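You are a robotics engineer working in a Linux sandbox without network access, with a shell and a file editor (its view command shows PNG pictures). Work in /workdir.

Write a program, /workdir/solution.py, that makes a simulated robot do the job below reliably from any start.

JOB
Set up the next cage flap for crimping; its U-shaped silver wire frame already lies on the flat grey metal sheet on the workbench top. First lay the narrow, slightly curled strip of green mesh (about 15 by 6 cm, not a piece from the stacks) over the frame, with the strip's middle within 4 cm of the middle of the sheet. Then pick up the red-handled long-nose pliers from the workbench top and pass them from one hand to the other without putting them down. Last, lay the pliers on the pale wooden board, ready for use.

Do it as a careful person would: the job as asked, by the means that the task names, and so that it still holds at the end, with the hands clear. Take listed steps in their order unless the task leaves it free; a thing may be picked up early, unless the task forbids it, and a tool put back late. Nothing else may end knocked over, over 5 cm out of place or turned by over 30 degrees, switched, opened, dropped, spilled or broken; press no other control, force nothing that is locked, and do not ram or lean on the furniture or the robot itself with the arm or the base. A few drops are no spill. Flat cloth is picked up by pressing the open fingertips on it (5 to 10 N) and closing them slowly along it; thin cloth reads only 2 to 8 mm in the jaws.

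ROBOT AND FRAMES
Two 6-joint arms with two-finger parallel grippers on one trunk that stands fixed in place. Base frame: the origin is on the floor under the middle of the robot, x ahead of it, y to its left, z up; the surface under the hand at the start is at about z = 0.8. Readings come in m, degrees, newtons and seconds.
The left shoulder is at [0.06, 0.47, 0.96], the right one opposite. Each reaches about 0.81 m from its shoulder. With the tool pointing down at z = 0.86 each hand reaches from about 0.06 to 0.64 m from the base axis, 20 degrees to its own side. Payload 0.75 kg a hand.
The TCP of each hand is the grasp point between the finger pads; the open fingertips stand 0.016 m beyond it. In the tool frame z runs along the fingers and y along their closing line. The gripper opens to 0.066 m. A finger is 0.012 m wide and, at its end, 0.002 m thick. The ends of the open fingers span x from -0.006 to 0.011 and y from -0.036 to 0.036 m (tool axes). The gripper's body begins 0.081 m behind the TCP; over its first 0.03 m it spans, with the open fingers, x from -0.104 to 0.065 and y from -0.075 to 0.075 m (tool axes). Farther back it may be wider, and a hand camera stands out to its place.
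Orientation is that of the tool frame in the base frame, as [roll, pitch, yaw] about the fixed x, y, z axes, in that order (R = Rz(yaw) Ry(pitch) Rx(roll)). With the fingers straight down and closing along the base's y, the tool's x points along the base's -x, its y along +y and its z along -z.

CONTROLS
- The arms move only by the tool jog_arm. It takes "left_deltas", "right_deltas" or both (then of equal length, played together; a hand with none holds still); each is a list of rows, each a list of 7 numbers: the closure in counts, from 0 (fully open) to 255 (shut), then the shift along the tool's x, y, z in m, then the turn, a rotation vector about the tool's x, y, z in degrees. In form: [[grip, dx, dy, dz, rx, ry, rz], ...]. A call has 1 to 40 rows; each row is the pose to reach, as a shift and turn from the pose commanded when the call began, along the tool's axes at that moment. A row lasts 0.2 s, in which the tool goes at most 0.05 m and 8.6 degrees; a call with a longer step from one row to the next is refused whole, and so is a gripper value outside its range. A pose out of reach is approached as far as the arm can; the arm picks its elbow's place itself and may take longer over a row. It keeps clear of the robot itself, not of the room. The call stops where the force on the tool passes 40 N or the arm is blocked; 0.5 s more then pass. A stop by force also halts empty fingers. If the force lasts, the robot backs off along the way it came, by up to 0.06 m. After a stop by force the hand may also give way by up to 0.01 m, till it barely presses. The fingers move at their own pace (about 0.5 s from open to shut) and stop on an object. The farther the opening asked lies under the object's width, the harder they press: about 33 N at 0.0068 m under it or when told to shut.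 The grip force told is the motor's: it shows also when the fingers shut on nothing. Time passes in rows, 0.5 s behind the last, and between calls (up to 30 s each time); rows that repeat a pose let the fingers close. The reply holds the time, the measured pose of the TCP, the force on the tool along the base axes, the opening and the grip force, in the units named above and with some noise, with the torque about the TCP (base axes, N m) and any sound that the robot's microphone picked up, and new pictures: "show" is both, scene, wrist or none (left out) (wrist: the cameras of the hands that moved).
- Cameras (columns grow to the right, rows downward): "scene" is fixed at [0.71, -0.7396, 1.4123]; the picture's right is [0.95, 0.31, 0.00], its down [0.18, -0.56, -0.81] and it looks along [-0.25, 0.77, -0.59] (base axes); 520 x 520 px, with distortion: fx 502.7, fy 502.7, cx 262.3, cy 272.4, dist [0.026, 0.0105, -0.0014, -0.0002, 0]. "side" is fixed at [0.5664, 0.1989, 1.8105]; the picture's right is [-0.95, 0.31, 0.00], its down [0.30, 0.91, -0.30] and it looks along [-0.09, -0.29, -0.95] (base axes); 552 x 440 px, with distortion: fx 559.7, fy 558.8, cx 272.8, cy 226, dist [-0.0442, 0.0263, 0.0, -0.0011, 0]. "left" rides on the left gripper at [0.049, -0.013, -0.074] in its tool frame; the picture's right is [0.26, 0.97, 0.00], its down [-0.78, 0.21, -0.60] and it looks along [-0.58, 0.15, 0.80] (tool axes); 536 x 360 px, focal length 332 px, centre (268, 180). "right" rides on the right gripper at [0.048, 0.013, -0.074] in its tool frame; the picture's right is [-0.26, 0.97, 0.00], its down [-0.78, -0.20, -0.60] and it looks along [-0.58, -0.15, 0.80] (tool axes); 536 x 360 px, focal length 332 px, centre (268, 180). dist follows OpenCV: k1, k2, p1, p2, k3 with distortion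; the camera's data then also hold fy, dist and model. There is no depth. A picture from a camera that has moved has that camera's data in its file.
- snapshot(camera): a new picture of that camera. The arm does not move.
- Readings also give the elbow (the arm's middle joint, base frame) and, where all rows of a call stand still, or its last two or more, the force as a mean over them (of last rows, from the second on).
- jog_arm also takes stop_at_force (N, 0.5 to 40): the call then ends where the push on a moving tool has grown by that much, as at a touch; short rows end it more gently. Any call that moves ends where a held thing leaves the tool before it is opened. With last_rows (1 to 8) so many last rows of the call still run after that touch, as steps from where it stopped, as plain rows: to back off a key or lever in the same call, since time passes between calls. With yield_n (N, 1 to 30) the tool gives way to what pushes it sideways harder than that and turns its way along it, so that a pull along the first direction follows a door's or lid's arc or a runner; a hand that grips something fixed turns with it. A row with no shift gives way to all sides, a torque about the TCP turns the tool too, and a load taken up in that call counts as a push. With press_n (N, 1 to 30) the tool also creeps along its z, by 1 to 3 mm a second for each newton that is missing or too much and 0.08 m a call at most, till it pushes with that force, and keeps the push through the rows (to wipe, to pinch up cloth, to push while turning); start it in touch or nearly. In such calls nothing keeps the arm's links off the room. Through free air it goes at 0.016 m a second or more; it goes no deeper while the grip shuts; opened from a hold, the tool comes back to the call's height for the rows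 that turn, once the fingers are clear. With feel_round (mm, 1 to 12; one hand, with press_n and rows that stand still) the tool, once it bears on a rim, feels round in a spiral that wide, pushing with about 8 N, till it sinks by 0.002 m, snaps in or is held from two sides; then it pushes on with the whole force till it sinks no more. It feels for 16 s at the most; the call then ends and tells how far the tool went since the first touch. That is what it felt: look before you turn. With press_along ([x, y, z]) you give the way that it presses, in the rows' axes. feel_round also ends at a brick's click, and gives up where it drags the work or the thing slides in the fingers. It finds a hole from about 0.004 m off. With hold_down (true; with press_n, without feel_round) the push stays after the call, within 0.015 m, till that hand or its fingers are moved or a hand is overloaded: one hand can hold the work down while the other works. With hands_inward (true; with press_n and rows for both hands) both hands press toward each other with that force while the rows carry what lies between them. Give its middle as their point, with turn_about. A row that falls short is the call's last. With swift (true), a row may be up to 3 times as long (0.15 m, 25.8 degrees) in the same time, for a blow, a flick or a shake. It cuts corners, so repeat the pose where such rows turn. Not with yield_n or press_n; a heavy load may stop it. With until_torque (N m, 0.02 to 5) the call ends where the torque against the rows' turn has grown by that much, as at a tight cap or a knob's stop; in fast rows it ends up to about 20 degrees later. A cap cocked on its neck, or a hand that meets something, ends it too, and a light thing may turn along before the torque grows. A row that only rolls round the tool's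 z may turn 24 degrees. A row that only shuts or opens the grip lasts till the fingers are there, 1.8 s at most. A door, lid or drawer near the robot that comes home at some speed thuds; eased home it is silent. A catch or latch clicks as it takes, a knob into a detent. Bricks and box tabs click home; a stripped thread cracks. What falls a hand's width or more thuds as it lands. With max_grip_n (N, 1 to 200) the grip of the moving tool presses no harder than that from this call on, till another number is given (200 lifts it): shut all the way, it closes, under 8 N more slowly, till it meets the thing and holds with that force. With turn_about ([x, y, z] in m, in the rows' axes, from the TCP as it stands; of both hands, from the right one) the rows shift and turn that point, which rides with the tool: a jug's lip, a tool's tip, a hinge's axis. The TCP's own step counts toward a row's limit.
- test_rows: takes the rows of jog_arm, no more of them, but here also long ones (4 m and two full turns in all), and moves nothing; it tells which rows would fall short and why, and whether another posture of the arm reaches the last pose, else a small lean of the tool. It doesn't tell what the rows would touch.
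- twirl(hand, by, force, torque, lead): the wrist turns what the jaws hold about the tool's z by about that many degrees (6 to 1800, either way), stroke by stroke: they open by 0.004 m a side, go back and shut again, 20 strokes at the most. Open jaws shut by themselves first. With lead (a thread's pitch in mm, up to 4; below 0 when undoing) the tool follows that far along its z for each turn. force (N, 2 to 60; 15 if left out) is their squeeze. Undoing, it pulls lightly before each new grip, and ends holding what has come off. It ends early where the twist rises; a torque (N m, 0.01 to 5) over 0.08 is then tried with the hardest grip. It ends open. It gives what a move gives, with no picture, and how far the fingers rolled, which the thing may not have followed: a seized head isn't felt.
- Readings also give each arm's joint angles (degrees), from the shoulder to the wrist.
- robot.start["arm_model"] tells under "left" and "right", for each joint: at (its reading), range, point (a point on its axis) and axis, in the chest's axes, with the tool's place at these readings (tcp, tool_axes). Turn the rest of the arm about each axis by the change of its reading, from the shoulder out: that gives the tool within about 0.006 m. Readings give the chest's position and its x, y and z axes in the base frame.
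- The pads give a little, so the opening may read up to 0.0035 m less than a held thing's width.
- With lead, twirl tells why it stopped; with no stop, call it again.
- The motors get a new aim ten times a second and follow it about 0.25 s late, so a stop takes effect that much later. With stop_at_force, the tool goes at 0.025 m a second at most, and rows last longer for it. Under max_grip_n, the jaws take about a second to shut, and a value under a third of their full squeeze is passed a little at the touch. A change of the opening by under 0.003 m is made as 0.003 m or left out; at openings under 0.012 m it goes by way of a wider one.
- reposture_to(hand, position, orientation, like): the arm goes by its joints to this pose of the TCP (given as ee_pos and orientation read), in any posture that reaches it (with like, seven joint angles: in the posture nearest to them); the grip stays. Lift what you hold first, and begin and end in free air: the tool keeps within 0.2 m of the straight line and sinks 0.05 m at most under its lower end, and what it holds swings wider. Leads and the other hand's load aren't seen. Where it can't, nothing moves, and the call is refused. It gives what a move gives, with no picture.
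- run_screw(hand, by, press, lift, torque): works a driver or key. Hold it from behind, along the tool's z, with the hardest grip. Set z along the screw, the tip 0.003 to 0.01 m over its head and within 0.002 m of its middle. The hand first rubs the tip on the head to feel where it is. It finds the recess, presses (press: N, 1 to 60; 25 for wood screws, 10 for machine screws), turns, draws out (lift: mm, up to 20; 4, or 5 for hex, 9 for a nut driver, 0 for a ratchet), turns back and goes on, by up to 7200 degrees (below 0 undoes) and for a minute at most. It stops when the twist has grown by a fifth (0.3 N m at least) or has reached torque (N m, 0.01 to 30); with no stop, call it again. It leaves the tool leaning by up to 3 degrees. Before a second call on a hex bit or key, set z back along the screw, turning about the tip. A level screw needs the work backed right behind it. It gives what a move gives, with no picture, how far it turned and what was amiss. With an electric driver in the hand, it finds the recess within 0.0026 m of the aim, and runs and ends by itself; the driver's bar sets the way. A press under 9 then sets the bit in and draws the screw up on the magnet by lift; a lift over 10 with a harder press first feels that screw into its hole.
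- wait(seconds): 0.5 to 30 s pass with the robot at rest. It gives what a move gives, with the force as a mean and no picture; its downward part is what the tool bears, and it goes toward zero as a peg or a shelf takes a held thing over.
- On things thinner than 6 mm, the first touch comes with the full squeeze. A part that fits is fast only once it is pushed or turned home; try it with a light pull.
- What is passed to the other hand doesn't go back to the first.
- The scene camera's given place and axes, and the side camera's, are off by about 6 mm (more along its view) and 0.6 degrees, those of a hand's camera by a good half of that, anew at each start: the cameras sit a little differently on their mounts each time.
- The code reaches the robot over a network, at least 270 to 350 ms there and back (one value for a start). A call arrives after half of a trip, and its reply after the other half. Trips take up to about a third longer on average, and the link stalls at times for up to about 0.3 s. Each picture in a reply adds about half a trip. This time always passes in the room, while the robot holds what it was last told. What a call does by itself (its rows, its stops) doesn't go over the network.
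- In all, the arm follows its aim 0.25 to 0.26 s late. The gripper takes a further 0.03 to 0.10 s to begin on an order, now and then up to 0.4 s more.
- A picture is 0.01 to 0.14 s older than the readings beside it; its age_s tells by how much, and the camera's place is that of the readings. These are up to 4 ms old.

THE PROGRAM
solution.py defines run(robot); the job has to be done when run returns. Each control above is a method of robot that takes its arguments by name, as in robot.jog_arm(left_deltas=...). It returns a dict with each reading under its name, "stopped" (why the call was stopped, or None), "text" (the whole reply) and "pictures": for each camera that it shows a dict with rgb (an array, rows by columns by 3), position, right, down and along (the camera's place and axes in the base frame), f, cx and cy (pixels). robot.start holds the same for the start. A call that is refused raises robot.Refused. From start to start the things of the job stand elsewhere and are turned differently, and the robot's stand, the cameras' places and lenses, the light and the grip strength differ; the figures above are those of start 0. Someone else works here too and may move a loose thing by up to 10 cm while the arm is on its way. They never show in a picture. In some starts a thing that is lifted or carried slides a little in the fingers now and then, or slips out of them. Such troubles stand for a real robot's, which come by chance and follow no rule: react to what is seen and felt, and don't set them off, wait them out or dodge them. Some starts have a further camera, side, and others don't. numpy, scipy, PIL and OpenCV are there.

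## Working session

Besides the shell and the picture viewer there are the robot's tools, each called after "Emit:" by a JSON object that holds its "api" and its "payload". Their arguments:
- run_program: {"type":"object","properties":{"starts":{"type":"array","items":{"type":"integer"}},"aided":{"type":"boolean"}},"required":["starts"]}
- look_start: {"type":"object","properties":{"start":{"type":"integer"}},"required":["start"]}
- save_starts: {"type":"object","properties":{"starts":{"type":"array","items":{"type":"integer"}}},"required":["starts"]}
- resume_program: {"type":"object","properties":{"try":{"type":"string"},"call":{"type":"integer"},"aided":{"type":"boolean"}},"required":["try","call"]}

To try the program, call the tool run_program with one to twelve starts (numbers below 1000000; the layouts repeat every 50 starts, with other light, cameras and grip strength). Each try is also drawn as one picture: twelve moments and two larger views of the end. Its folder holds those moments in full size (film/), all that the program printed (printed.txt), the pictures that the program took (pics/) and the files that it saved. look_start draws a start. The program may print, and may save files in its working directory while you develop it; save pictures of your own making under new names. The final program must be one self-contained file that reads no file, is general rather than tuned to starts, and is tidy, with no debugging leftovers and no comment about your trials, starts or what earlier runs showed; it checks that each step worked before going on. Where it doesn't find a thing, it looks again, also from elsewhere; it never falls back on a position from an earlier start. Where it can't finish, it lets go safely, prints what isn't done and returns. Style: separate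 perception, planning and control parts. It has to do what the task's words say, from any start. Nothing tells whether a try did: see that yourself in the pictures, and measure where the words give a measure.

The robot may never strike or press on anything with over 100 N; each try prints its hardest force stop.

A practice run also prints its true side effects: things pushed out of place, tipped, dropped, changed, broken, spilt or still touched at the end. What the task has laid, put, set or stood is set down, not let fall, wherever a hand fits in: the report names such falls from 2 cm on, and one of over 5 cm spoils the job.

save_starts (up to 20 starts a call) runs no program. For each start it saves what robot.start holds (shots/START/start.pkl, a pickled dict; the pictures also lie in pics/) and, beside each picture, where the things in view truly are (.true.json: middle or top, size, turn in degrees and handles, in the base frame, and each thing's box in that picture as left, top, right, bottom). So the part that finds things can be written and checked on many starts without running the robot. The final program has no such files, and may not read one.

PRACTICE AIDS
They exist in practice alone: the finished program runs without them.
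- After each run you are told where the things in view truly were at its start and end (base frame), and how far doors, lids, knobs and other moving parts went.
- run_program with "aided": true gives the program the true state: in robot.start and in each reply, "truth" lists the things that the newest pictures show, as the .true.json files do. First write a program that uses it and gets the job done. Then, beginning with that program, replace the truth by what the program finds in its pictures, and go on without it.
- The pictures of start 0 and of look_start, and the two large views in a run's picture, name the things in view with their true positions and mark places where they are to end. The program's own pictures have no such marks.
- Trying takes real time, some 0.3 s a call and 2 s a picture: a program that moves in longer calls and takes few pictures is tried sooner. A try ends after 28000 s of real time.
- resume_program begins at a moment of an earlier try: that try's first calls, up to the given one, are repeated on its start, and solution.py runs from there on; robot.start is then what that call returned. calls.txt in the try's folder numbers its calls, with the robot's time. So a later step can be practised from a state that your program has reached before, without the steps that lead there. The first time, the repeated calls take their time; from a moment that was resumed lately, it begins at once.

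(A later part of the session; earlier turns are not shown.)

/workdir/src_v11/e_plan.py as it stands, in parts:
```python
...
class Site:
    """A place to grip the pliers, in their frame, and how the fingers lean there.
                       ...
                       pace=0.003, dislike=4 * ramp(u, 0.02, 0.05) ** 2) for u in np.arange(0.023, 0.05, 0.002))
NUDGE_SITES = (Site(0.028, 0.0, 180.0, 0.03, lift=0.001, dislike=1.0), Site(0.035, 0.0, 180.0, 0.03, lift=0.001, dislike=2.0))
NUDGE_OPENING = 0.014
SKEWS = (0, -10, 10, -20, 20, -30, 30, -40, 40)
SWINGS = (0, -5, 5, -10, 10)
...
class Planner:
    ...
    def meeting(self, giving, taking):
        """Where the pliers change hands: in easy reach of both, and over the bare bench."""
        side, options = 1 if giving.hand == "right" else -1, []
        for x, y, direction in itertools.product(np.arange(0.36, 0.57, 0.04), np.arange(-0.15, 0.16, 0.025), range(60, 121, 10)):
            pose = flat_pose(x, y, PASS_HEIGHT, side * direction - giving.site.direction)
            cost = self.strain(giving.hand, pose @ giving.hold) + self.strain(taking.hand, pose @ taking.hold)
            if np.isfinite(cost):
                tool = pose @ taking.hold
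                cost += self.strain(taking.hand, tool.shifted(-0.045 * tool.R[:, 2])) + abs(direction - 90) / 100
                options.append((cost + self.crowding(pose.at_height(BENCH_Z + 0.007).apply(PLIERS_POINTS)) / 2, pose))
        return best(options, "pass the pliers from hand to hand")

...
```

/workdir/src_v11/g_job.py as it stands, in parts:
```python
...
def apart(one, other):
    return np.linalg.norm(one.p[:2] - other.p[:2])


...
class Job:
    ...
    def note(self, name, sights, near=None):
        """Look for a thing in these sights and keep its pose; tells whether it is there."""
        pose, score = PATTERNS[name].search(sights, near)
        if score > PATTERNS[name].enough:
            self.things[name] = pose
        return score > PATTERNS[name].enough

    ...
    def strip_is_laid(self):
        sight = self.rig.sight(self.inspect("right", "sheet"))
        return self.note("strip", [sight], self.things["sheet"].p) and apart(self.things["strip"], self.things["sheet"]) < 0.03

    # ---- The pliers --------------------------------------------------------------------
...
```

```bash
cd /workdir; cat src/d_see.py; awk 'length>125{print FILENAME": "FNR": "length}' src/*.py
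```

```text
# ======================================================================================
# Perception: the things on the bench
# ======================================================================================

BENCH_AREA = ((0.16, 0.92), (-0.50, 0.50))
MAP_STEP = 0.0045
WOOD_TONE = np.array([0.24, 0.0, -0.21], np.float32)
CUBE = np.array(list(itertools.product((-1.0, 1.0), repeat=3)))
FINGER = np.array([[x, y, 0.017] for x in (-0.004, 0.010) for y in (0.0, 0.004)]
                  + [[x, y, -0.05] for x in (-0.018, 0.027) for y in (0.0, 0.035)])
GRIPPER = np.array([[x, y, z] for x, y, z in [(-0.104, 0.03, -0.10), (-0.09, 0.03, -0.14), (0.077, 0.035, -0.10),
                                              (0.06, 0.035, -0.14), (0.025, 0.075, -0.08), (-0.025, 0.075, -0.08),
                                              (0.03, 0.06, -0.05), (-0.02, 0.06, -0.05)] for y in (y, -y)])


def fingers(tool, opening):
    return [tool.apply((FINGER + [0, opening / 2, 0]) * [1, side, 1]) for side in (1, -1)]


def arm_parts(calibration, hand, angles, opening):
    """Sets of points whose hulls together cover an arm."""
    tool = calibration.tool(hand, angles)
    shoulder, elbow, wrist = calibration.models[hand].chain(angles)[2][[1, 2, 4]]
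    spine = np.vstack([np.linspace(shoulder, elbow, 5), np.linspace(elbow, wrist, 5), tool.apply([[0, 0, -0.13]])])
    return fingers(tool, opening) + [tool.apply(GRIPPER)] + [point + 0.045 * CUBE for point in spine]


class Sight(View):
    """A view that knows which of its pixels the robot itself covers, its colours balanced by the bench's wood."""

    def __init__(self, picture, pose, parts, usual_balance=None):
        super().__init__(picture, pose)
        self.tones = np.log(cv2.GaussianBlur(self.rgb.astype(np.float32), (0, 0), 0.6) + 8)
        self.clear = np.ones(self.rgb.shape[:2], np.float32)
        for part in parts:
            if np.all((part - self.pose.p) @ self.pose.R[:, 2] > 0.005):
                cv2.fillConvexPoly(self.clear, cv2.convexHull(self.project(part).round().astype(np.int32)), 0)
        self.clear = cv2.erode(self.clear, np.ones((5, 5)), borderValue=0)
        self.balance = self.wood_balance()
        if usual_balance is not None and np.ptp(self.balance - usual_balance) > 0.05:
            self.balance = usual_balance
        self.tones += self.balance

    def wood_balance(self):
        """What to add to the tones so that the bench gets the tone of wood."""
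        grid = bench_grid((0.3, 0.8), (-0.4, 0.4), 0.01)
        tones = self.sample(self.tones, grid)
        wood = tones[(self.sample(self.clear, grid) > 0.99) & (wood_cue(tones) > 0.5)]
        if len(wood) <= 50:
            return np.full(3, -np.median(self.tones[..., 1]))
        return WOOD_TONE - np.median(wood[yellowness(wood) < np.percentile(yellowness(wood), 20) + 0.06], axis=0)


def ramp(values, zero, one):
    return np.clip((values - zero) / (one - zero), 0, 1)


def warmth(tones):
    return tones[..., 0] - tones[..., 1]


def yellowness(tones):
    return tones[..., 1] - tones[..., 2] - warmth(tones)


def wood_cue(tones):
    return ramp(warmth(tones), 0.10, 0.18) * ramp(warmth(tones), 0.7, 0.5)


def sheet_cue(tones):
    return ramp(np.abs(warmth(tones) + 0.02), 0.17, 0.11) * ramp(tones[..., 1], -1.3, -0.9)


def board_cue(tones):
    """Wood of a yellower hue than the bench's, or so bright that it looks white."""
    yellow = ramp(yellowness(tones), 0.0, 0.05) * ramp(warmth(tones), 0.02, 0.06) * ramp(tones[..., 1], -0.6, -0.3)
    white = ramp(np.abs(warmth(tones) - 0.01), 0.1, 0.06) * ramp(tones[..., 1], 0.15, 0.4)
    return np.maximum(yellow, white)


def red_cue(tones):
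    """Red, also where a sheen turns it toward purple."""
    blueness = np.minimum(tones[..., 2] - tones[..., 1] + 0.2, 0.6)
    return ramp(np.minimum(warmth(tones) + blueness, 4 * warmth(tones)), 0.45, 0.75)


def wire_cue(tones):
    """Thin lines that are both greener and darker than what lies round them."""
    kernel = np.ones((5, 5), np.uint8)
    greener = cv2.morphologyEx(warmth(tones), cv2.MORPH_BLACKHAT, kernel)
    darker = cv2.morphologyEx(tones[..., 0], cv2.MORPH_BLACKHAT, kernel)
    return np.clip(np.minimum(4 * greener, 3 * darker), 0, 1)


def mesh_cue(tones):
    """Wires close together, with the bench or the sheet showing through."""
    return ramp(cv2.blur(wire_cue(tones), (9, 9)), 0.04, 0.12) * ramp(cv2.blur(warmth(tones), (9, 9)), -0.25, -0.15)


def silver_cue(tones):
    """Thin lines that are brighter than what lies round them and, unlike the seams, not warm."""
    brighter = cv2.morphologyEx(tones[..., 2], cv2.MORPH_TOPHAT, np.ones((5, 5), np.uint8))
    return ramp(brighter, 0.1, 0.3) * ramp(tones[..., 0] - tones[..., 2], 0.15, 0.05)


def evidence(sights, cue, grid):
    """The cue on a grid, from -1 to 1 and mostly by the sharpest sights; 0 where none sees."""
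    total, weight = 0.0, 1e-9
    for sight in sights:
        offset = (grid - sight.pose.p).astype(np.float32)
        sharpness = sight.focal[0] ** 2 * 1e-6 * np.abs(offset[..., 2]) / np.sum(offset ** 2, axis=-1) ** 1.5
        share = (sight.sample(sight.clear, grid) > 0.99) * sharpness ** 2
        total = total + share * (2 * cue(sight.sample(sight.tones, grid)) - 1)
        weight = weight + share
    return (total / weight).astype(np.float32)


@dataclass(frozen=True)
class Pattern:
    """How a thing looks from above: its cue shows at the inner points and not at the outer ones."""
    cue: object
    height: float
    inner: np.ndarray
    outer: np.ndarray
    enough: float
    period: float = 180.0
    arch: float = 0.0

    def kernel(self, turn, step, half):
        kernel = np.zeros((2 * half + 1, 2 * half + 1), np.float32)
        for points, weight in ((self.inner, 0.5), (self.outer, -0.5)):
            cells = np.round(points @ rot([0, 0, turn])[:2, :2].T / step).astype(int) + half
            np.add.at(kernel, tuple(cells.T), weight / len(points))
        return kernel

    def match(self, sights, frame, reach, step, turns):
        """The best pose within reach of a frame and at these turns from it, and its score (1 at best)."""
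        half = int(np.linalg.norm(self.outer, axis=1).max() / step) + 2
        spans = np.round(np.broadcast_to(reach, 2) / step).astype(int)
        u, v = step * np.mgrid[-half - spans[0]:half + spans[0] + 1, -half - spans[1]:half + spans[1] + 1]
        surface = np.stack([u, v, -self.arch * np.minimum((2 * u / STRIP_SIZE[0]) ** 2, 1.0)], axis=-1)
        image = cv2.GaussianBlur(evidence(sights, self.cue, frame.apply(surface)), (0, 0), 0.8)
        found = []
        for turn in turns:
            scores = cv2.matchTemplate(image, self.kernel(turn, step, half), cv2.TM_CCORR)
            _, score, _, (column, row) = cv2.minMaxLoc(scores)
            found.append((score, turn, *((row, column) - spans) * step))
        score, turn, du, dv = max(found)
        return frame @ flat_pose(du, dv, 0.0, turn), score

    def search(self, sights, near=None, reach=0.15):
        """The best pose on the whole bench, or within reach of a place, and its score."""
        if near is None:
            near, reach = np.mean(BENCH_AREA, axis=1), np.ptp(BENCH_AREA, axis=1) / 2
        frame = flat_pose(near[0], near[1], BENCH_Z + self.height, 0.0)
        pose, _ = self.match(sights, frame, reach, 0.0015, np.arange(0.0, self.period, 7.5))
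        return self.match(sights, pose, 0.012, 0.0015, np.arange(-6.0, 6.1, 1.0))


def lattice(us, vs):
    return np.array(list(itertools.product(us, vs)))


def block(size, spacing=0.002):
    """Points that fill a rectangle about the origin."""
    return lattice(*(np.linspace(-side / 2, side / 2, int(side / spacing) + 1) for side in size))


def slab_pattern(cue, height, size, rim, enough):
    around = block(size + 2 * rim)
    return Pattern(cue, height, block(size - 0.002), around[np.any(np.abs(around) > size / 2 + 0.001, axis=1)], enough)


def grid_pattern():
    """The strip wire by wire: the cue shows on the wires, and neither between nor beside them."""
    long_wires, cross_wires = MESH_PITCH * np.arange(-2, 3), MESH_PITCH * np.arange(-5.5, 6)
    along, across = np.arange(-0.071, 0.072, 0.001), np.arange(-0.029, 0.030, 0.001)
    gaps = np.r_[MESH_PITCH * np.arange(-2.5, 3), -3 * MESH_PITCH, 3 * MESH_PITCH]
    return Pattern(wire_cue, 0.0133, np.vstack([lattice(along, long_wires), lattice(cross_wires, across)]),
                   np.vstack([lattice(along, gaps), lattice(MESH_PITCH * np.r_[-6.5, -6:7, 6.5], across)]),
                   0.1, arch=0.0127)


def handle_balls(hinge=0.0):
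    """Balls that make up the two red handles, in the pliers' frame; the second swings on the hinge."""
    u = np.linspace(HANDLE[0, 0], HANDLE[-1, 0], 36)
    v, radii = (np.interp(-u, -HANDLE[:, 0], HANDLE[:, k]) for k in (1, 2))
    fixed = np.c_[u, v, 0 * u]
    return np.vstack([fixed, fixed * [1, -1, 1] @ rot([0, 0, -hinge]).T]), np.r_[radii, radii]


def handles_pattern():
    centres, radii = handle_balls()
    points = block((0.24, 0.08), 0.001)
    gap = np.min(np.linalg.norm(points[:, None] - centres[:, :2], axis=2) - radii, axis=1)
    return Pattern(red_cue, PLIERS_HEIGHT, points[gap < 0], points[(gap > 0.002) & (gap < 0.012)], 0.35, 360.0)


SHEET_SIZE = np.array([0.25, 0.185])
BOARD_SIZE, BOARD_HEIGHT = np.array([0.24, 0.14]), 0.015
STRIP_SIZE, MESH_PITCH = np.array([0.146, 0.061]), 0.0127
PLIERS_HEIGHT, HANDLE_FLATNESS = 0.007, 0.72
HANDLE = np.array([[-0.0307, -0.0118, 0.0053], [-0.038, -0.0143, 0.0045], [-0.056, -0.0188, 0.0050],
                   [-0.073, -0.0207, 0.0049], [-0.0955, -0.0203, 0.0042]])
HANDLES_MIDDLE = np.array([-0.06, 0.0, 0.0])
SHEET = slab_pattern(sheet_cue, 0.002, SHEET_SIZE, 0.02, 0.5)
BOARD = slab_pattern(board_cue, BOARD_HEIGHT, BOARD_SIZE, 0.02, 0.45)
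STRIP = slab_pattern(mesh_cue, 0.009, STRIP_SIZE, 0.02, 0.4)
STRIP_WIRES = grid_pattern()
PLIERS = handles_pattern()
PATTERNS = {"sheet": SHEET, "board": BOARD, "strip": STRIP, "pliers": PLIERS}


def fit_strip(sight, guess, reach):
    """The strip's pose from its wires, near a guess; None if they aren't there."""
    pose, score = STRIP_WIRES.match([sight], guess, reach, 0.001, np.arange(-5.0, 5.1, 1.0))
    if score < STRIP_WIRES.enough:
        return None
    return STRIP_WIRES.match([sight], pose, 0.002, 0.0006, np.arange(-1.0, 1.1, 0.5))[0]


def frame_middle(sight, sheet):
    """The middle of the silver wire that lies on the sheet, in the sheet's frame."""
    grid = bench_grid(*np.outer(SHEET_SIZE / 2 - 0.01, [-1, 1]), 0.001, 0.001)
    wire = grid[evidence([sight], silver_cue, sheet.apply(grid)) > 0.5]
    if len(wire) < 100:
        raise Trouble("the wire frame did not show on the sheet")
    return wire.mean(axis=0)


def red_contours(sight):
    """Outlines of what is red, closed over streaks of sheen."""
    red = ((red_cue(sight.tones) > 0.5) & (sight.clear > 0)).astype(np.uint8)
    contours = cv2.findContours(cv2.morphologyEx(red, cv2.MORPH_CLOSE, np.ones((7, 7))),
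                                cv2.RETR_EXTERNAL, cv2.CHAIN_APPROX_NONE)[0]
    return [line for line in contours if len(line) > 15]


def red_patches(sight):
    """A mask of what is red, together with the sheen that it encloses."""
    return cv2.drawContours(np.zeros_like(sight.clear), red_contours(sight), -1, 1.0, cv2.FILLED)


def red_outline(sight):
    """Rays along the outlines of red patches, but for where the robot or the picture's edge cuts them."""
    pixels = np.vstack([np.zeros((0, 2), int)] + [line[:, 0] for line in red_contours(sight)])
    pixels = pixels[cv2.erode(sight.clear, np.ones((5, 5)))[pixels[:, 1], pixels[:, 0]] > 0]
    return sight.rays(pixels.astype(float)) if len(pixels) else np.zeros((0, 3))


def outline_misses(pose, hinge, sight, rays):
    """By how much rays pass outside the handles, and how far along them that is."""
    centres, radii = handle_balls(hinge)
    squash = np.array([1.0, 1.0, HANDLE_FLATNESS])
    to_centres = centres - pose.inverse().apply(sight.pose.p) * squash
    directions = rays @ pose.R * squash
    along = directions @ to_centres.T / np.linalg.norm(directions, axis=1, keepdims=True)
    misses = np.sqrt(np.maximum(np.sum(to_centres ** 2, axis=1) - along ** 2, 1e-12)) - radii
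    return misses.min(axis=1), np.linalg.norm(to_centres, axis=1).mean()


def redness(pose, hinge, sights):
    """Of the handles' points that these sights should show, the share that is red."""
    points = pose.apply(handle_balls(hinge)[0])[None]
    seen = np.array([sight.sample(sight.clear, points)[0] > 0.99 for sight in sights])
    red = np.array([sight.sample(red_patches(sight), points)[0] > 0.5 for sight in sights])
    return (seen & red).sum() / max(seen.sum(), 20)


def fit_pliers(sights, guess, shift_spread, turn_spread):
    """The pliers' pose from the handles' outlines, near a guess with this spread; None if they aren't there."""
    spread = np.r_[np.broadcast_to(shift_spread, 3), np.broadcast_to(turn_spread, 3), 2.0]
    outlines = [(sight, red_outline(sight)) for sight in sights]
    middle = guess.apply(HANDLES_MIDDLE)

    def unpack(state):
        change = state * spread
        turn = rot(change[3:6])
        return Pose(middle + change[:3] + turn @ (guess.p - middle), turn @ guess.R), change[6]

    def residuals(state, chosen, slack):
        parts = [state]
        for sight, rays in chosen:
            misses, distance = outline_misses(*unpack(state), sight, rays)
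            misses = misses / np.hypot(slack, distance / sight.focal[0])
            parts.append(0.5 * np.sign(misses) * np.sqrt(np.log1p(misses ** 2)))
        return np.concatenate(parts)

    state = np.zeros(7)
    for slack, gate in ((0.006, 0.03), (0.002, 0.012), (0.0004, 0.005)):
        near = [(sight, rays[outline_misses(*unpack(state), sight, rays)[0] < gate]) for sight, rays in outlines]
        chosen = [(sight, rays[::len(rays) // 150 + 1]) for sight, rays in near if len(rays) > 20]
        state = least_squares(residuals, state, args=(chosen, slack), max_nfev=20).x
    pose, hinge = unpack(state)
    return pose if redness(pose, hinge, sights) > 0.6 else None


def handles_overlap(before, after, pliers):
    """How well the red handles coincide in two sights of the hand that holds them, from 0 to 1."""
    hull = before.project(pliers.apply((handle_balls()[0][:, None] + 0.012 * CUBE).reshape(-1, 3)))
    around = cv2.fillConvexPoly(np.zeros_like(before.clear), cv2.convexHull(hull.astype(np.int32)), 1) > 0
    one, other = ((red_cue(sight.tones) > 0.5) & around for sight in (before, after))
    return (one & other).sum() / max((one | other).sum(), 1)


def covers(pose, size, points):
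    """How far inside a level rectangle each point is; below zero for those outside."""
    return np.min(size / 2 - np.abs(pose.inverse().apply(points)[..., :2]), axis=-1)


def clutter_heights(sights, things):
    """A map of what else stands on the bench: wires count as low, and all that isn't wood as tall."""
    grid = bench_grid(*BENCH_AREA, MAP_STEP / 3, BENCH_Z + 0.003)
    wires = cv2.dilate((evidence(sights, silver_cue, grid) > -0.3).astype(np.uint8), np.ones((3, 3)))
    tall = cv2.blur(evidence(sights, wood_cue, grid), (11, 11)) < -0.01
    heights = np.where(tall, 0.25, 0.004 * wires)
    for name, size in (("sheet", SHEET_SIZE), ("board", BOARD_SIZE), ("strip", STRIP_SIZE), ("pliers", (0.2, 0.06))):
        own = covers(things[name], np.array(size), grid) > -0.025
        heights[own] = 0.004 * wires[own] if name == "sheet" else 0.0
    heights[grid[..., 0] < things["sheet"].p[0] - SHEET_SIZE[0] / 2] = 0.0
    return heights[::3, ::3]
src/e_plan.py: 93: 126
src/e_plan.py: 217: 129
src/g_job.py: 319: 127
```

```bash
cd /workdir; python3 - <<'E'
s=open('src/e_plan.py').read()
s=s.replace('''NUDGE_SITES = (Site(0.028, 0.0, 180.0, 0.03, lift=0.001, dislike=1.0), Site(0.035, 0.0, 180.0, 0.03, lift=0.001, dislike=2.0))
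''','''NUDGE_SITES = (Site(0.028, 0.0, 180.0, 0.03, lift=0.001, dislike=1.0),
               Site(0.035, 0.0, 180.0, 0.03, lift=0.001, dislike=2.0))
''')
s=s.replace('''        for x, y, direction in itertools.product(np.arange(0.36, 0.57, 0.04), np.arange(-0.15, 0.16, 0.025), range(60, 121, 10)):
''','''        for x, y, direction in itertools.product(np.arange(0.36, 0.57, 0.04), np.arange(-0.15, 0.16, 0.025),
                                                 range(60, 121, 10)):
''')
open('src/e_plan.py','w').write(s)
s=open('src/g_job.py').read()
s=s.replace('''        return self.note("strip", [sight], self.things["sheet"].p) and apart(self.things["strip"], self.things["sheet"]) < 0.03
''','''        seen = self.note("strip", [sight], self.things["sheet"].p)
        return seen and apart(self.things["strip"], self.things["sheet"]) < 0.03
''')
open('src/g_job.py','w').write(s)
E
dev/mk.sh; awk 'length>125{print FILENAME": "FNR": "length}' src/*.py
```

```text
(no output)
```

Emit:
{"api": "run_program", "payload": {"starts": [801,802,803,804,805,806,807,810,812,814,815,816]}}

```text
start 801: the program ran to its end; ended at 229 s after 104 calls; force stops 0; side effects: none; picture: runs/079_start801/film.png
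truly, at the start (base frame, m): curled fifteen by six centimetre mesh panel middle [0.372, -0.031, 0.807], turned 165.0 degrees; zinc sheet middle [0.41, -0.23, 0.801], turned -90.0 degrees; long-nose pliers middle [0.676, -0.107, 0.807], turned 68.0 degrees; cage base board middle [0.308, 0.221, 0.807], turned -85.0 degrees; wire frame middle [0.451, -0.209, 0.803], turned -90.0 degrees; water bottle middle [0.589, -0.431, 0.899], turned -70.0 degrees; long-nose pliers handle middle [0.646, -0.118, 0.807], turned to 0.0 degrees (shut 0.0, open 30.0); finished mesh flap middle [0.598, 0.294, 0.822], turned 138.0 degrees; finished mesh flap middle [0.597, 0.302, 0.829], turned 138.0 degrees; finished mesh flap middle [0.601, 0.296, 0.825], turned 137.0 degrees; finished mesh flap middle [0.602, 0.304, 0.836], turned 139.0 degrees; finished mesh flap middle [0.597, 0.306, 0.832], turned 134.0 degrees; finished mesh flap middle [0.594, 0.293, 0.812], turned 136.0 degrees; finished mesh flap middle [0.59, 0.299, 0.815], turned 135.0 degrees; finished mesh flap middle [0.592, 0.295, 0.808], turned 137.0 degrees
truly, at the end (base frame, m): curled fifteen by six centimetre mesh panel middle [0.412, -0.22, 0.81], turned 0.0 degrees; zinc sheet middle [0.41, -0.23, 0.801], turned -90.0 degrees; long-nose pliers middle [0.316, 0.216, 0.822], turned 82.0 degrees; cage base board middle [0.308, 0.221, 0.807], turned -85.0 degrees; long-nose pliers handle middle [0.29, 0.199, 0.822], turned to 0.7 degrees (shut 0.0, open 30.0); wire frame middle [0.451, -0.209, 0.803], turned -90.0 degrees; water bottle middle [0.589, -0.431, 0.899], turned -70.0 degrees
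truly, parts that move: long-nose pliers handle turns from 0 (shut) to 30 (open) degrees: 0 at the start, 0 to 0.7 on the way, 0.7 at the end; row of wire tips turns from 0 (shut) to 120 (open) degrees: -0 at the start, -0 to -0 on the way, -0 at the end; row of wire ends turns from 0 (shut) to 100 (open) degrees: 0 at the start, 0 to 0 on the way, 0 at the end
Done: the strip lies over the frame, and the pliers changed hands and lie on the board.

start 802: the program ran to its end; ended at 236 s after 101 calls; force stops 0; side effects: none; picture: runs/079_start802/film.png
truly, at the start (base frame, m): curled fifteen by six centimetre mesh panel middle [0.332, 0.017, 0.807], turned 56.0 degrees; zinc sheet middle [0.41, -0.18, 0.801], turned -90.0 degrees; long-nose pliers middle [0.63, 0.026, 0.807], turned 68.0 degrees; cage base board middle [0.347, 0.276, 0.807], turned 82.0 degrees; wire frame middle [0.451, -0.159, 0.803], turned -90.0 degrees; long-nose pliers handle middle [0.6, 0.016, 0.807], turned to 0.0 degrees (shut 0.0, open 30.0); finished mesh flap middle [0.597, 0.344, 0.822], turned 138.0 degrees; finished mesh flap middle [0.596, 0.352, 0.829], turned 138.0 degrees; finished mesh flap middle [0.601, 0.346, 0.825], turned 137.0 degrees; finished mesh flap middle [0.602, 0.354, 0.836], turned 139.0 degrees; finished mesh flap middle [0.597, 0.356, 0.832], turned 134.0 degrees; finished mesh flap middle [0.594, 0.344, 0.812], turned 136.0 degrees; finished mesh flap middle [0.59, 0.35, 0.815], turned 135.0 degrees; finished mesh flap middle [0.592, 0.346, 0.808], turned 137.0 degrees; finished mesh flap middle [0.591, 0.361, 0.819], turned 131.0 degrees; finished mesh flap middle [0.591, 0.348, 0.802], turned 131.0 degrees
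truly, at the end (base frame, m): curled fifteen by six centimetre mesh panel middle [0.396, -0.172, 0.81], turned 0.0 degrees; zinc sheet middle [0.41, -0.18, 0.801], turned -90.0 degrees; long-nose pliers middle [0.357, 0.272, 0.822], turned 81.0 degrees; cage base board middle [0.347, 0.276, 0.807], turned 82.0 degrees; long-nose pliers handle middle [0.33, 0.255, 0.822], turned to 0.9 degrees (shut 0.0, open 30.0); bottle cap middle [0.589, -0.381, 0.995], turned -70.0 degrees; wire frame middle [0.451, -0.159, 0.803], turned -90.0 degrees; water bottle middle [0.589, -0.381, 0.899], turned -70.0 degrees
truly, parts that move: long-nose pliers handle turns from 0 (shut) to 30 (open) degrees: 0 at the start, 0 to 0.9 on the way, 0.9 at the end; row of wire ends turns from 0 (shut) to 100 (open) degrees: -0 at the start, -0 to -0 on the way, -0 at the end
Done: the strip lies over the frame, and the pliers changed hands and lie on the board.

start 803: the program ran to its end; ended at 210 s after 98 calls; force stops 0; side effects: none; picture: runs/079_start803/film.png
truly, at the start (base frame, m): curled fifteen by six centimetre mesh panel middle [0.357, -0.042, 0.807], turned -129.0 degrees; zinc sheet middle [0.41, -0.23, 0.801], turned -90.0 degrees; long-nose pliers middle [0.586, 0.032, 0.807], turned -62.0 degrees; cage base board middle [0.353, 0.192, 0.807], turned 88.0 degrees; wire frame middle [0.451, -0.209, 0.803], turned -90.0 degrees; long-nose pliers handle middle [0.597, 0.061, 0.807], turned to 0.0 degrees (shut 0.0, open 30.0)
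truly, at the end (base frame, m): curled fifteen by six centimetre mesh panel middle [0.405, -0.219, 0.81], turned 180.0 degrees; zinc sheet middle [0.41, -0.23, 0.801], turned -90.0 degrees; long-nose pliers middle [0.329, 0.182, 0.822], turned -109.0 degrees; cage base board middle [0.353, 0.192, 0.807], turned 88.0 degrees; long-nose pliers handle middle [0.358, 0.194, 0.822], turned to 0.7 degrees (shut 0.0, open 30.0); wire frame middle [0.451, -0.209, 0.803], turned -90.0 degrees; bottle cap middle [0.589, -0.431, 0.995], turned -70.0 degrees; water bottle middle [0.589, -0.431, 0.899], turned -70.0 degrees
truly, parts that move: long-nose pliers handle turns from 0 (shut) to 30 (open) degrees: 0 at the start, 0 to 0.9 on the way, 0.7 at the end; row of wire tips turns from 0 (shut) to 120 (open) degrees: -0 at the start, -0 to -0 on the way, -0 at the end; row of wire tips turns from 0 (shut) to 120 (open) degrees: -0 at the start, -0 to -0 on the way, -0 at the end; row of wire ends turns from 0 (shut) to 100 (open) degrees: -0 at the start, -0 to -0 on the way, -0 at the end; row of wire ends turns from 0 (shut) to 100 (open) degrees: 0 at the start, 0 to 0 on the way, 0 at the end; row of wire tips turns from 0 (shut) to 120 (open) degrees: -0 at the start, -0 to -0 on the way, -0 at the end; row of wire ends turns from 0 (shut) to 100 (open) degrees: -0 at the start, -0 to -0 on the way, -0 at the end; row of wire ends turns from 0 (shut) to 100 (open) degrees: -0 at the start, -0 to -0 on the way, -0 at the end
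Done: the strip lies over the frame, and the pliers changed hands and lie on the board.

start 804: the program ran to its end; ended at 219 s after 103 calls; force stops 0; side effects: none; picture: runs/079_start804/film.png
truly, at the start (base frame, m): curled fifteen by six centimetre mesh panel middle [0.321, -0.026, 0.807], turned 65.0 degrees; zinc sheet middle [0.41, -0.23, 0.801], turned -90.0 degrees; long-nose pliers middle [0.618, -0.027, 0.807], turned -178.0 degrees; cage base board middle [0.35, 0.194, 0.807], turned 95.0 degrees; wire frame middle [0.451, -0.209, 0.803], turned -90.0 degrees; long-nose pliers handle middle [0.639, -0.049, 0.807], turned to 0.0 degrees (shut 0.0, open 30.0); bottle cap middle [0.589, -0.431, 0.995], turned -70.0 degrees; water bottle middle [0.589, -0.431, 0.899], turned -70.0 degrees; finished mesh flap middle [0.597, 0.294, 0.822], turned 138.0 degrees; finished mesh flap middle [0.596, 0.302, 0.829], turned 138.0 degrees; finished mesh flap middle [0.601, 0.296, 0.825], turned 137.0 degrees; finished mesh flap middle [0.602, 0.304, 0.836], turned 139.0 degrees; finished mesh flap middle [0.597, 0.306, 0.832], turned 134.0 degrees; finished mesh flap middle [0.594, 0.294, 0.812], turned 136.0 degrees; finished mesh flap middle [0.59, 0.3, 0.815], turned 135.0 degrees
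truly, at the end (base frame, m): curled fifteen by six centimetre mesh panel middle [0.403, -0.219, 0.81], turned 0.0 degrees; zinc sheet middle [0.41, -0.23, 0.801], turned -90.0 degrees; long-nose pliers middle [0.34, 0.193, 0.822], turned -84.0 degrees; cage base board middle [0.35, 0.194, 0.807], turned 95.0 degrees; long-nose pliers handle middle [0.361, 0.216, 0.822], turned to 0.0 degrees (shut 0.0, open 30.0); wire frame middle [0.451, -0.209, 0.803], turned -90.0 degrees; bottle cap middle [0.589, -0.431, 0.995], turned -70.0 degrees; water bottle middle [0.589, -0.431, 0.899], turned -70.0 degrees
truly, parts that move: long-nose pliers handle turns from 0 (shut) to 30 (open) degrees: 0 at the start, 0 to 0.4 on the way, 0 at the end; row of wire tips turns from 0 (shut) to 120 (open) degrees: -0 at the start, -0 to -0 on the way, -0 at the end; row of wire ends turns from 0 (shut) to 100 (open) degrees: 0 at the start, 0 to 0 on the way, -0 at the end; row of wire tips turns from 0 (shut) to 120 (open) degrees: -0 at the start, -0 to -0 on the way, -0 at the end; row of wire tips turns from 0 (shut) to 120 (open) degrees: -0 at the start, -0 to -0 on the way, -0 at the end; row of wire tips turns from 0 (shut) to 120 (open) degrees: -0 at the start, -0 to -0 on the way, -0 at the end; row of wire tips turns from 0 (shut) to 120 (open) degrees: -0 at the start, -0 to -0 on the way, -0 at the end; row of wire tips turns from 0 (shut) to 120 (open) degrees: -0 at the start, -0 to -0 on the way, -0 at the end
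Done: the strip lies over the frame, and the pliers changed hands and lie on the board.

start 805: the program ran to its end; ended at 294 s after 136 calls; force stops 0; side effects: none; picture: runs/079_start805/film.png
truly, at the start (base frame, m): curled fifteen by six centimetre mesh panel middle [0.353, -0.058, 0.807], turned -39.0 degrees; zinc sheet middle [0.41, -0.23, 0.801], turned -90.0 degrees; long-nose pliers middle [0.555, -0.028, 0.807], turned 75.0 degrees; cage base board middle [0.288, 0.152, 0.807], turned 82.0 degrees; wire frame middle [0.451, -0.209, 0.803], turned -90.0 degrees; long-nose pliers handle middle [0.527, -0.042, 0.807], turned to 0.0 degrees (shut 0.0, open 30.0); bottle cap middle [0.589, -0.431, 0.995], turned -70.0 degrees; water bottle middle [0.589, -0.431, 0.899], turned -70.0 degrees
truly, at the end (base frame, m): curled fifteen by six centimetre mesh panel middle [0.404, -0.219, 0.81], turned 180.0 degrees; zinc sheet middle [0.41, -0.23, 0.801], turned -90.0 degrees; long-nose pliers middle [0.295, 0.151, 0.822], turned 82.0 degrees; cage base board middle [0.287, 0.152, 0.807], turned 82.0 degrees; wire frame middle [0.451, -0.209, 0.803], turned -90.0 degrees; long-nose pliers handle middle [0.268, 0.134, 0.822], turned to 0.7 degrees (shut 0.0, open 30.0); bottle cap middle [0.589, -0.431, 0.995], turned -70.0 degrees; water bottle middle [0.589, -0.431, 0.899], turned -70.0 degrees
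truly, parts that move: long-nose pliers handle turns from 0 (shut) to 30 (open) degrees: 0 at the start, 0 to 0.9 on the way, 0.7 at the end; row of wire tips turns from 0 (shut) to 120 (open) degrees: -0 at the start, -0 to -0 on the way, -0 at the end; row of wire tips turns from 0 (shut) to 120 (open) degrees: -0 at the start, -0 to -0 on the way, -0 at the end; row of wire tips turns from 0 (shut) to 120 (open) degrees: -0 at the start, -0 to -0 on the way, -0 at the end
Done: the strip lies over the frame, and the pliers changed hands and lie on the board.

start 806: the program ran to its end; ended at 230 s after 109 calls; force stops 0; side effects: none; picture: runs/079_start806/film.png
truly, at the start (base frame, m): curled fifteen by six centimetre mesh panel middle [0.374, -0.018, 0.807], turned 147.0 degrees; zinc sheet middle [0.41, -0.18, 0.801], turned -90.0 degrees; long-nose pliers middle [0.568, 0.039, 0.807], turned 133.0 degrees; cage base board middle [0.359, 0.232, 0.807], turned -86.0 degrees; wire frame middle [0.451, -0.159, 0.803], turned -90.0 degrees; long-nose pliers handle middle [0.566, 0.008, 0.807], turned to 0.0 degrees (shut 0.0, open 30.0); bottle cap middle [0.589, -0.381, 0.995], turned -70.0 degrees; water bottle middle [0.589, -0.381, 0.899], turned -70.0 degrees; finished mesh flap middle [0.598, 0.344, 0.822], turned 138.0 degrees; mesh square middle [0.741, 0.183, 0.848], turned -90.0 degrees; finished mesh flap middle [0.597, 0.352, 0.829], turned 138.0 degrees; finished mesh flap middle [0.601, 0.346, 0.825], turned 137.0 degrees; mesh square middle [0.742, 0.183, 0.846], turned -90.0 degrees; finished mesh flap middle [0.594, 0.343, 0.812], turned 136.0 degrees; mesh square middle [0.742, 0.183, 0.844], turned -90.0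 degrees; finished mesh flap middle [0.59, 0.349, 0.815], turned 135.0 degrees
truly, at the end (base frame, m): curled fifteen by six centimetre mesh panel middle [0.401, -0.168, 0.81], turned -1.0 degrees; zinc sheet middle [0.41, -0.18, 0.801], turned -90.0 degrees; long-nose pliers middle [0.367, 0.237, 0.822], turned 78.0 degrees; cage base board middle [0.359, 0.232, 0.807], turned -86.0 degrees; long-nose pliers handle middle [0.339, 0.221, 0.822], turned to 0.9 degrees (shut 0.0, open 30.0); bottle cap middle [0.589, -0.381, 0.995], turned -70.0 degrees; wire frame middle [0.451, -0.159, 0.803], turned -90.0 degrees; water bottle middle [0.589, -0.381, 0.899], turned -70.0 degrees
truly, parts that move: long-nose pliers handle turns from 0 (shut) to 30 (open) degrees: 0 at the start, 0 to 0.9 on the way, 0.9 at the end; row of wire ends turns from 0 (shut) to 100 (open) degrees: -0 at the start, -0 to -0 on the way, -0 at the end; row of wire tips turns from 0 (shut) to 120 (open) degrees: -0 at the start, -0 to -0 on the way, -0 at the end; row of wire tips turns from 0 (shut) to 120 (open) degrees: -0 at the start, -0 to -0 on the way, -0 at the end; row of wire tips turns from 0 (shut) to 120 (open) degrees: -0 at the start, -0 to -0 on the way, -0 at the end; row of wire tips turns from 0 (shut) to 120 (open) degrees: -0 at the start, -0 to -0 on the way, -0 at the end; row of wire tips turns from 0 (shut) to 120 (open) degrees: -0 at the start, -0 to -0 on the way, -0 at the end; row of wire tips turns from 0 (shut) to 120 (open) degrees: -0 at the start, -0 to -0 on the way, -0 at the end
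Done: the strip lies over the frame, and the pliers changed hands and lie on the board.

start 807: the program ran to its end; ended at 255 s after 116 calls; force stops 0; side effects: none; picture: runs/079_start807/film.png
truly, at the start (base frame, m): curled fifteen by six centimetre mesh panel middle [0.337, 0.01, 0.806], turned 7.0 degrees; zinc sheet middle [0.46, -0.18, 0.801], turned -90.0 degrees; long-nose pliers middle [0.658, 0.063, 0.807], turned 99.0 degrees; cage base board middle [0.396, 0.228, 0.807], turned 78.0 degrees; wire frame middle [0.501, -0.159, 0.803], turned -90.0 degrees; bottle cap middle [0.639, -0.381, 0.995], turned -70.0 degrees; water bottle middle [0.639, -0.381, 0.899], turned -70.0 degrees; long-nose pliers handle middle [0.638, 0.038, 0.807], turned to 0.0 degrees (shut 0.0, open 30.0)
truly, at the end (base frame, m): curled fifteen by six centimetre mesh panel middle [0.452, -0.171, 0.81], turned -1.0 degrees; zinc sheet middle [0.46, -0.18, 0.801], turned -90.0 degrees; long-nose pliers middle [0.405, 0.208, 0.822], turned 62.0 degrees; cage base board middle [0.397, 0.228, 0.807], turned 78.0 degrees; long-nose pliers handle middle [0.374, 0.201, 0.822], turned to 0.4 degrees (shut 0.0, open 30.0); wire frame middle [0.501, -0.159, 0.803], turned -90.0 degrees; bottle cap middle [0.639, -0.381, 0.995], turned -70.0 degrees; water bottle middle [0.639, -0.381, 0.899], turned -70.0 degrees
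truly, parts that move: long-nose pliers handle turns from 0 (shut) to 30 (open) degrees: 0 at the start, 0 to 0.4 on the way, 0.4 at the end; row of wire ends turns from 0 (shut) to 100 (open) degrees: 0 at the start, 0 to 0 on the way, 0 at the end; row of wire tips turns from 0 (shut) to 120 (open) degrees: -0 at the start, -0 to -0 on the way, -0 at the end; row of wire tips turns from 0 (shut) to 120 (open) degrees: -0 at the start, -0 to -0 on the way, -0 at the end; row of wire ends turns from 0 (shut) to 100 (open) degrees: -0 at the start, -0 to -0 on the way, -0 at the end; row of wire tips turns from 0 (shut) to 120 (open) degrees: -0 at the start, -0 to -0 on the way, -0 at the end; row of wire ends turns from 0 (shut) to 100 (open) degrees: -0 at the start, -0 to -0 on the way, -0 at the end; row of wire tips turns from 0 (shut) to 120 (open) degrees: -0 at the start, -0 to -0 on the way, -0 at the end
Done: the strip lies over the frame, and the pliers changed hands and lie on the board.

start 810: the program ran to its end; ended at 214 s after 97 calls; force stops 0; side effects: none; picture: runs/079_start810/film.png
truly, at the start (base frame, m): curled fifteen by six centimetre mesh panel middle [0.31, -0.038, 0.807], turned 178.0 degrees; zinc sheet middle [0.41, -0.23, 0.801], turned -90.0 degrees; long-nose pliers middle [0.629, 0.003, 0.807], turned 8.0 degrees; cage base board middle [0.335, 0.17, 0.807], turned -74.0 degrees; wire frame middle [0.451, -0.209, 0.803], turned -90.0 degrees; long-nose pliers handle middle [0.605, 0.023, 0.807], turned to 0.0 degrees (shut 0.0, open 30.0); finished mesh flap middle [0.598, 0.294, 0.822], turned 138.0 degrees; finished mesh flap middle [0.601, 0.296, 0.825], turned 137.0 degrees; finished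 mesh flap middle [0.594, 0.293, 0.812], turned 136.0 degrees; finished mesh flap middle [0.597, 0.302, 0.829], turned 138.0 degrees; finished mesh flap middle [0.59, 0.299, 0.815], turned 135.0 degrees; finished mesh flap middle [0.597, 0.306, 0.832], turned 134.0 degrees; finished mesh flap middle [0.592, 0.295, 0.808], turned 137.0 degrees; finished mesh flap middle [0.602, 0.304, 0.836], turned 139.0 degrees; finished mesh flap middle [0.591, 0.298, 0.802], turned 131.0 degrees; finished mesh flap middle [0.593, 0.299, 0.805], turned 133.0 degrees
truly, at the end (base frame, m): curled fifteen by six centimetre mesh panel middle [0.409, -0.218, 0.81], turned 180.0 degrees; zinc sheet middle [0.41, -0.23, 0.801], turned -90.0 degrees; long-nose pliers middle [0.345, 0.166, 0.822], turned 92.0 degrees; cage base board middle [0.335, 0.17, 0.807], turned -74.0 degrees; wire frame middle [0.451, -0.209, 0.803], turned -90.0 degrees; bottle cap middle [0.589, -0.431, 0.995], turned -70.0 degrees; long-nose pliers handle middle [0.322, 0.145, 0.822], turned to 0.2 degrees (shut 0.0, open 30.0); water bottle middle [0.589, -0.431, 0.899], turned -70.0 degrees
truly, parts that move: long-nose pliers handle turns from 0 (shut) to 30 (open) degrees: 0 at the start, 0 to 0.2 on the way, 0.2 at the end; row of wire tips turns from 0 (shut) to 120 (open) degrees: -0 at the start, -0 to -0 on the way, -0 at the end; row of wire tips turns from 0 (shut) to 120 (open) degrees: -0 at the start, -0 to -0 on the way, -0 at the end
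Done: the strip lies over the frame, and the pliers changed hands and lie on the board.

start 812: the program ran to its end; ended at 221 s after 106 calls; force stops 0; side effects: none; picture: runs/079_start812/film.png
truly, at the start (base frame, m): curled fifteen by six centimetre mesh panel middle [0.331, -0.02, 0.807], turned -134.0 degrees; zinc sheet middle [0.41, -0.23, 0.801], turned -90.0 degrees; long-nose pliers middle [0.68, -0.091, 0.807], turned -167.0 degrees; cage base board middle [0.314, 0.207, 0.807], turned -118.0 degrees; wire frame middle [0.451, -0.209, 0.803], turned -90.0 degrees; bottle cap middle [0.589, -0.431, 0.995], turned -70.0 degrees; water bottle middle [0.589, -0.431, 0.899], turned -70.0 degrees; finished mesh flap middle [0.597, 0.294, 0.822], turned 138.0 degrees; long-nose pliers handle middle [0.706, -0.108, 0.807], turned to 0.0 degrees (shut 0.0, open 30.0); mesh square middle [0.741, 0.133, 0.848], turned -90.0 degrees; spike stand middle [0.726, 0.133, 0.867], turned -90.0 degrees; finished mesh flap middle [0.594, 0.294, 0.812], turned 136.0 degrees; finished mesh flap middle [0.601, 0.296, 0.825], turned 137.0 degrees; finished mesh flap middle [0.596, 0.302, 0.829], turned 138.0 degrees; finished mesh flap middle [0.59, 0.3, 0.815], turned 135.0 degrees; mesh square middle [0.742, 0.133, 0.846], turned -90.0 degrees
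truly, at the end (base frame, m): curled fifteen by six centimetre mesh panel middle [0.401, -0.22, 0.81], turned -180.0 degrees; zinc sheet middle [0.41, -0.23, 0.801], turned -90.0 degrees; long-nose pliers middle [0.305, 0.213, 0.822], turned -117.0 degrees; cage base board middle [0.314, 0.207, 0.807], turned -118.0 degrees; long-nose pliers handle middle [0.336, 0.22, 0.822], turned to 1.8 degrees (shut 0.0, open 30.0); wire frame middle [0.451, -0.209, 0.803], turned -90.0 degrees; bottle cap middle [0.589, -0.431, 0.995], turned -70.0 degrees; water bottle middle [0.589, -0.431, 0.899], turned -70.0 degrees
truly, parts that move: long-nose pliers handle turns from 0 (shut) to 30 (open) degrees: 0 at the start, 0 to 2 on the way, 1.8 at the end; row of wire tips turns from 0 (shut) to 120 (open) degrees: -0 at the start, -0 to -0 on the way, -0 at the end; row of wire tips turns from 0 (shut) to 120 (open) degrees: -0 at the start, -0 to -0 on the way, -0 at the end; row of wire tips turns from 0 (shut) to 120 (open) degrees: 0 at the start, 0 to 0 on the way, 0 at the end; row of wire tips turns from 0 (shut) to 120 (open) degrees: -0 at the start, -0 to -0 on the way, -0 at the end; row of wire tips turns from 0 (shut) to 120 (open) degrees: -0 at the start, -0 to -0 on the way, -0 at the end; row of wire tips turns from 0 (shut) to 120 (open) degrees: -0 at the start, -0 to -0 on the way, -0 at the end; row of wire tips turns from 0 (shut) to 120 (open) degrees: -0 at the start, -0 to -0 on the way, -0 at the end
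Done: the strip lies over the frame, and the pliers changed hands and lie on the board.

start 814: the program ran to its end; ended at 262 s after 119 calls; force stops 0; side effects: none; picture: runs/079_start814/film.png
truly, at the start (base frame, m): curled fifteen by six centimetre mesh panel middle [0.402, -0.05, 0.807], turned 6.0 degrees; zinc sheet middle [0.41, -0.18, 0.801], turned -90.0 degrees; long-nose pliers middle [0.609, 0.045, 0.807], turned -108.0 degrees; cage base board middle [0.32, 0.222, 0.807], turned 73.0 degrees; wire frame middle [0.451, -0.159, 0.803], turned -90.0 degrees; finished mesh flap middle [0.598, 0.344, 0.822], turned 138.0 degrees; finished mesh flap middle [0.597, 0.352, 0.829], turned 138.0 degrees; finished mesh flap middle [0.601, 0.346, 0.825], turned 137.0 degrees; finished mesh flap middle [0.602, 0.354, 0.836], turned 139.0 degrees; finished mesh flap middle [0.597, 0.356, 0.832], turned 134.0 degrees; finished mesh flap middle [0.594, 0.343, 0.812], turned 136.0 degrees; finished mesh flap middle [0.59, 0.349, 0.815], turned 135.0 degrees; long-nose pliers handle middle [0.637, 0.057, 0.807], turned to 0.0 degrees (shut 0.0, open 30.0); finished mesh flap middle [0.592, 0.345, 0.808], turned 137.0 degrees; finished mesh flap middle [0.591, 0.361, 0.819], turned 131.0 degrees; finished mesh flap middle [0.591, 0.348, 0.802], turned 131.0 degrees
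truly, at the end (base frame, m): curled fifteen by six centimetre mesh panel middle [0.408, -0.17, 0.81], turned 0.0 degrees; zinc sheet middle [0.41, -0.18, 0.801], turned -90.0 degrees; long-nose pliers middle [0.314, 0.226, 0.822], turned -106.0 degrees; cage base board middle [0.32, 0.222, 0.807], turned 73.0 degrees; long-nose pliers handle middle [0.342, 0.24, 0.822], turned to 0.3 degrees (shut 0.0, open 30.0); bottle cap middle [0.589, -0.381, 0.995], turned -70.0 degrees; wire frame middle [0.451, -0.159, 0.803], turned -90.0 degrees; water bottle middle [0.589, -0.381, 0.899], turned -70.0 degrees
truly, parts that move: long-nose pliers handle turns from 0 (shut) to 30 (open) degrees: 0 at the start, 0 to 0.4 on the way, 0.3 at the end; row of wire tips turns from 0 (shut) to 120 (open) degrees: -0 at the start, -0 to -0 on the way, -0 at the end; row of wire tips turns from 0 (shut) to 120 (open) degrees: -0 at the start, -0 to -0 on the way, -0 at the end; row of wire tips turns from 0 (shut) to 120 (open) degrees: -0 at the start, -0 to -0 on the way, -0 at the end
Done: the strip lies over the frame, and the pliers changed hands and lie on the board.

start 815: the program ran to its end; ended at 276 s after 123 calls; force stops 0; side effects: none; picture: runs/079_start815/film.png
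truly, at the start (base frame, m): curled fifteen by six centimetre mesh panel middle [0.418, -0.023, 0.807], turned 3.0 degrees; zinc sheet middle [0.41, -0.23, 0.801], turned -90.0 degrees; long-nose pliers middle [0.656, -0.044, 0.807], turned 177.0 degrees; cage base board middle [0.38, 0.15, 0.807], turned 0.0 degrees; wire frame middle [0.451, -0.209, 0.803], turned -90.0 degrees; bottle cap middle [0.589, -0.431, 0.995], turned -70.0 degrees; water bottle middle [0.589, -0.431, 0.899], turned -70.0 degrees; long-nose pliers handle middle [0.676, -0.069, 0.807], turned to 0.0 degrees (shut 0.0, open 30.0); finished mesh flap middle [0.598, 0.294, 0.822], turned 138.0 degrees; mesh square middle [0.741, 0.133, 0.848], turned -90.0 degrees; finished mesh flap middle [0.597, 0.302, 0.829], turned 138.0 degrees; finished mesh flap middle [0.601, 0.296, 0.825], turned 137.0 degrees; finished mesh flap middle [0.594, 0.293, 0.812], turned 136.0 degrees; mesh square middle [0.742, 0.133, 0.846], turned -90.0 degrees; mesh square middle [0.742, 0.133, 0.844], turned -90.0 degrees; finished mesh flap middle [0.59, 0.299, 0.815], turned 135.0 degrees
truly, at the end (base frame, m): curled fifteen by six centimetre mesh panel middle [0.406, -0.219, 0.81], turned 180.0 degrees; zinc sheet middle [0.41, -0.23, 0.801], turned -90.0 degrees; long-nose pliers middle [0.38, 0.141, 0.822], turned -2.0 degrees; cage base board middle [0.38, 0.153, 0.807], turned 0.0 degrees; wire frame middle [0.451, -0.209, 0.803], turned -90.0 degrees; bottle cap middle [0.589, -0.431, 0.995], turned -70.0 degrees; long-nose pliers handle middle [0.36, 0.165, 0.822], turned to 0.0 degrees (shut 0.0, open 30.0); water bottle middle [0.589, -0.431, 0.899], turned -70.0 degrees
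truly, parts that move: long-nose pliers handle turns from 0 (shut) to 30 (open) degrees: 0 at the start, 0 to 0.5 on the way, 0 at the end; row of wire tips turns from 0 (shut) to 120 (open) degrees: -0 at the start, -0 to -0 on the way, -0 at the end; row of wire tips turns from 0 (shut) to 120 (open) degrees: -0 at the start, -0 to -0 on the way, -0 at the end; row of wire tips turns from 0 (shut) to 120 (open) degrees: -0 at the start, -0 to -0 on the way, -0 at the end; row of wire tips turns from 0 (shut) to 120 (open) degrees: -0 at the start, -0 to -0 on the way, -0 at the end; row of wire tips turns from 0 (shut) to 120 (open) degrees: -0 at the start, -0 to -0 on the way, -0 at the end; row of wire tips turns from 0 (shut) to 120 (open) degrees: -0 at the start, -0 to -0 on the way, -0 at the end; row of wire tips turns from 0 (shut) to 120 (open) degrees: -0 at the start, -0 to -0 on the way, -0 at the end
Done: the strip lies over the frame, and the pliers changed hands and lie on the board.

start 816: the program ran to its end; ended at 230 s after 103 calls; force stops 0; side effects: none; picture: runs/079_start816/film.png
truly, at the start (base frame, m): curled fifteen by six centimetre mesh panel middle [0.382, -0.028, 0.807], turned 145.0 degrees; zinc sheet middle [0.46, -0.23, 0.801], turned -90.0 degrees; long-nose pliers middle [0.571, -0.008, 0.807], turned -135.0 degrees; cage base board middle [0.43, 0.15, 0.807], turned 0.0 degrees; wire frame middle [0.501, -0.209, 0.803], turned -90.0 degrees; bottle cap middle [0.639, -0.431, 0.995], turned -70.0 degrees; water bottle middle [0.639, -0.431, 0.899], turned -70.0 degrees; long-nose pliers handle middle [0.603, -0.009, 0.807], turned to 0.0 degrees (shut 0.0, open 30.0); finished mesh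 flap middle [0.648, 0.294, 0.822], turned 138.0 degrees; finished mesh flap middle [0.644, 0.293, 0.812], turned 136.0 degrees; finished mesh flap middle [0.651, 0.296, 0.825], turned 137.0 degrees; finished mesh flap middle [0.647, 0.302, 0.829], turned 138.0 degrees; finished mesh flap middle [0.64, 0.299, 0.815], turned 135.0 degrees; finished mesh flap middle [0.642, 0.295, 0.808], turned 137.0 degrees; finished mesh flap middle [0.647, 0.306, 0.832], turned 134.0 degrees; finished mesh flap middle [0.652, 0.304, 0.836], turned 139.0 degrees
truly, at the end (base frame, m): curled fifteen by six centimetre mesh panel middle [0.449, -0.218, 0.81], turned -1.0 degrees; zinc sheet middle [0.46, -0.23, 0.801], turned -90.0 degrees; long-nose pliers middle [0.429, 0.139, 0.822], turned 0.0 degrees; cage base board middle [0.43, 0.15, 0.807], turned 0.0 degrees; wire frame middle [0.501, -0.209, 0.803], turned -90.0 degrees; long-nose pliers handle middle [0.408, 0.162, 0.822], turned to 0.6 degrees (shut 0.0, open 30.0); bottle cap middle [0.639, -0.431, 0.995], turned -70.0 degrees
truly, parts that move: long-nose pliers handle turns from 0 (shut) to 30 (open) degrees: 0 at the start, 0 to 0.6 on the way, 0.6 at the end; row of wire tips turns from 0 (shut) to 120 (open) degrees: -0 at the start, -0 to -0 on the way, -0 at the end
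Done: the strip lies over the frame, and the pliers changed hands and lie on the board.
```

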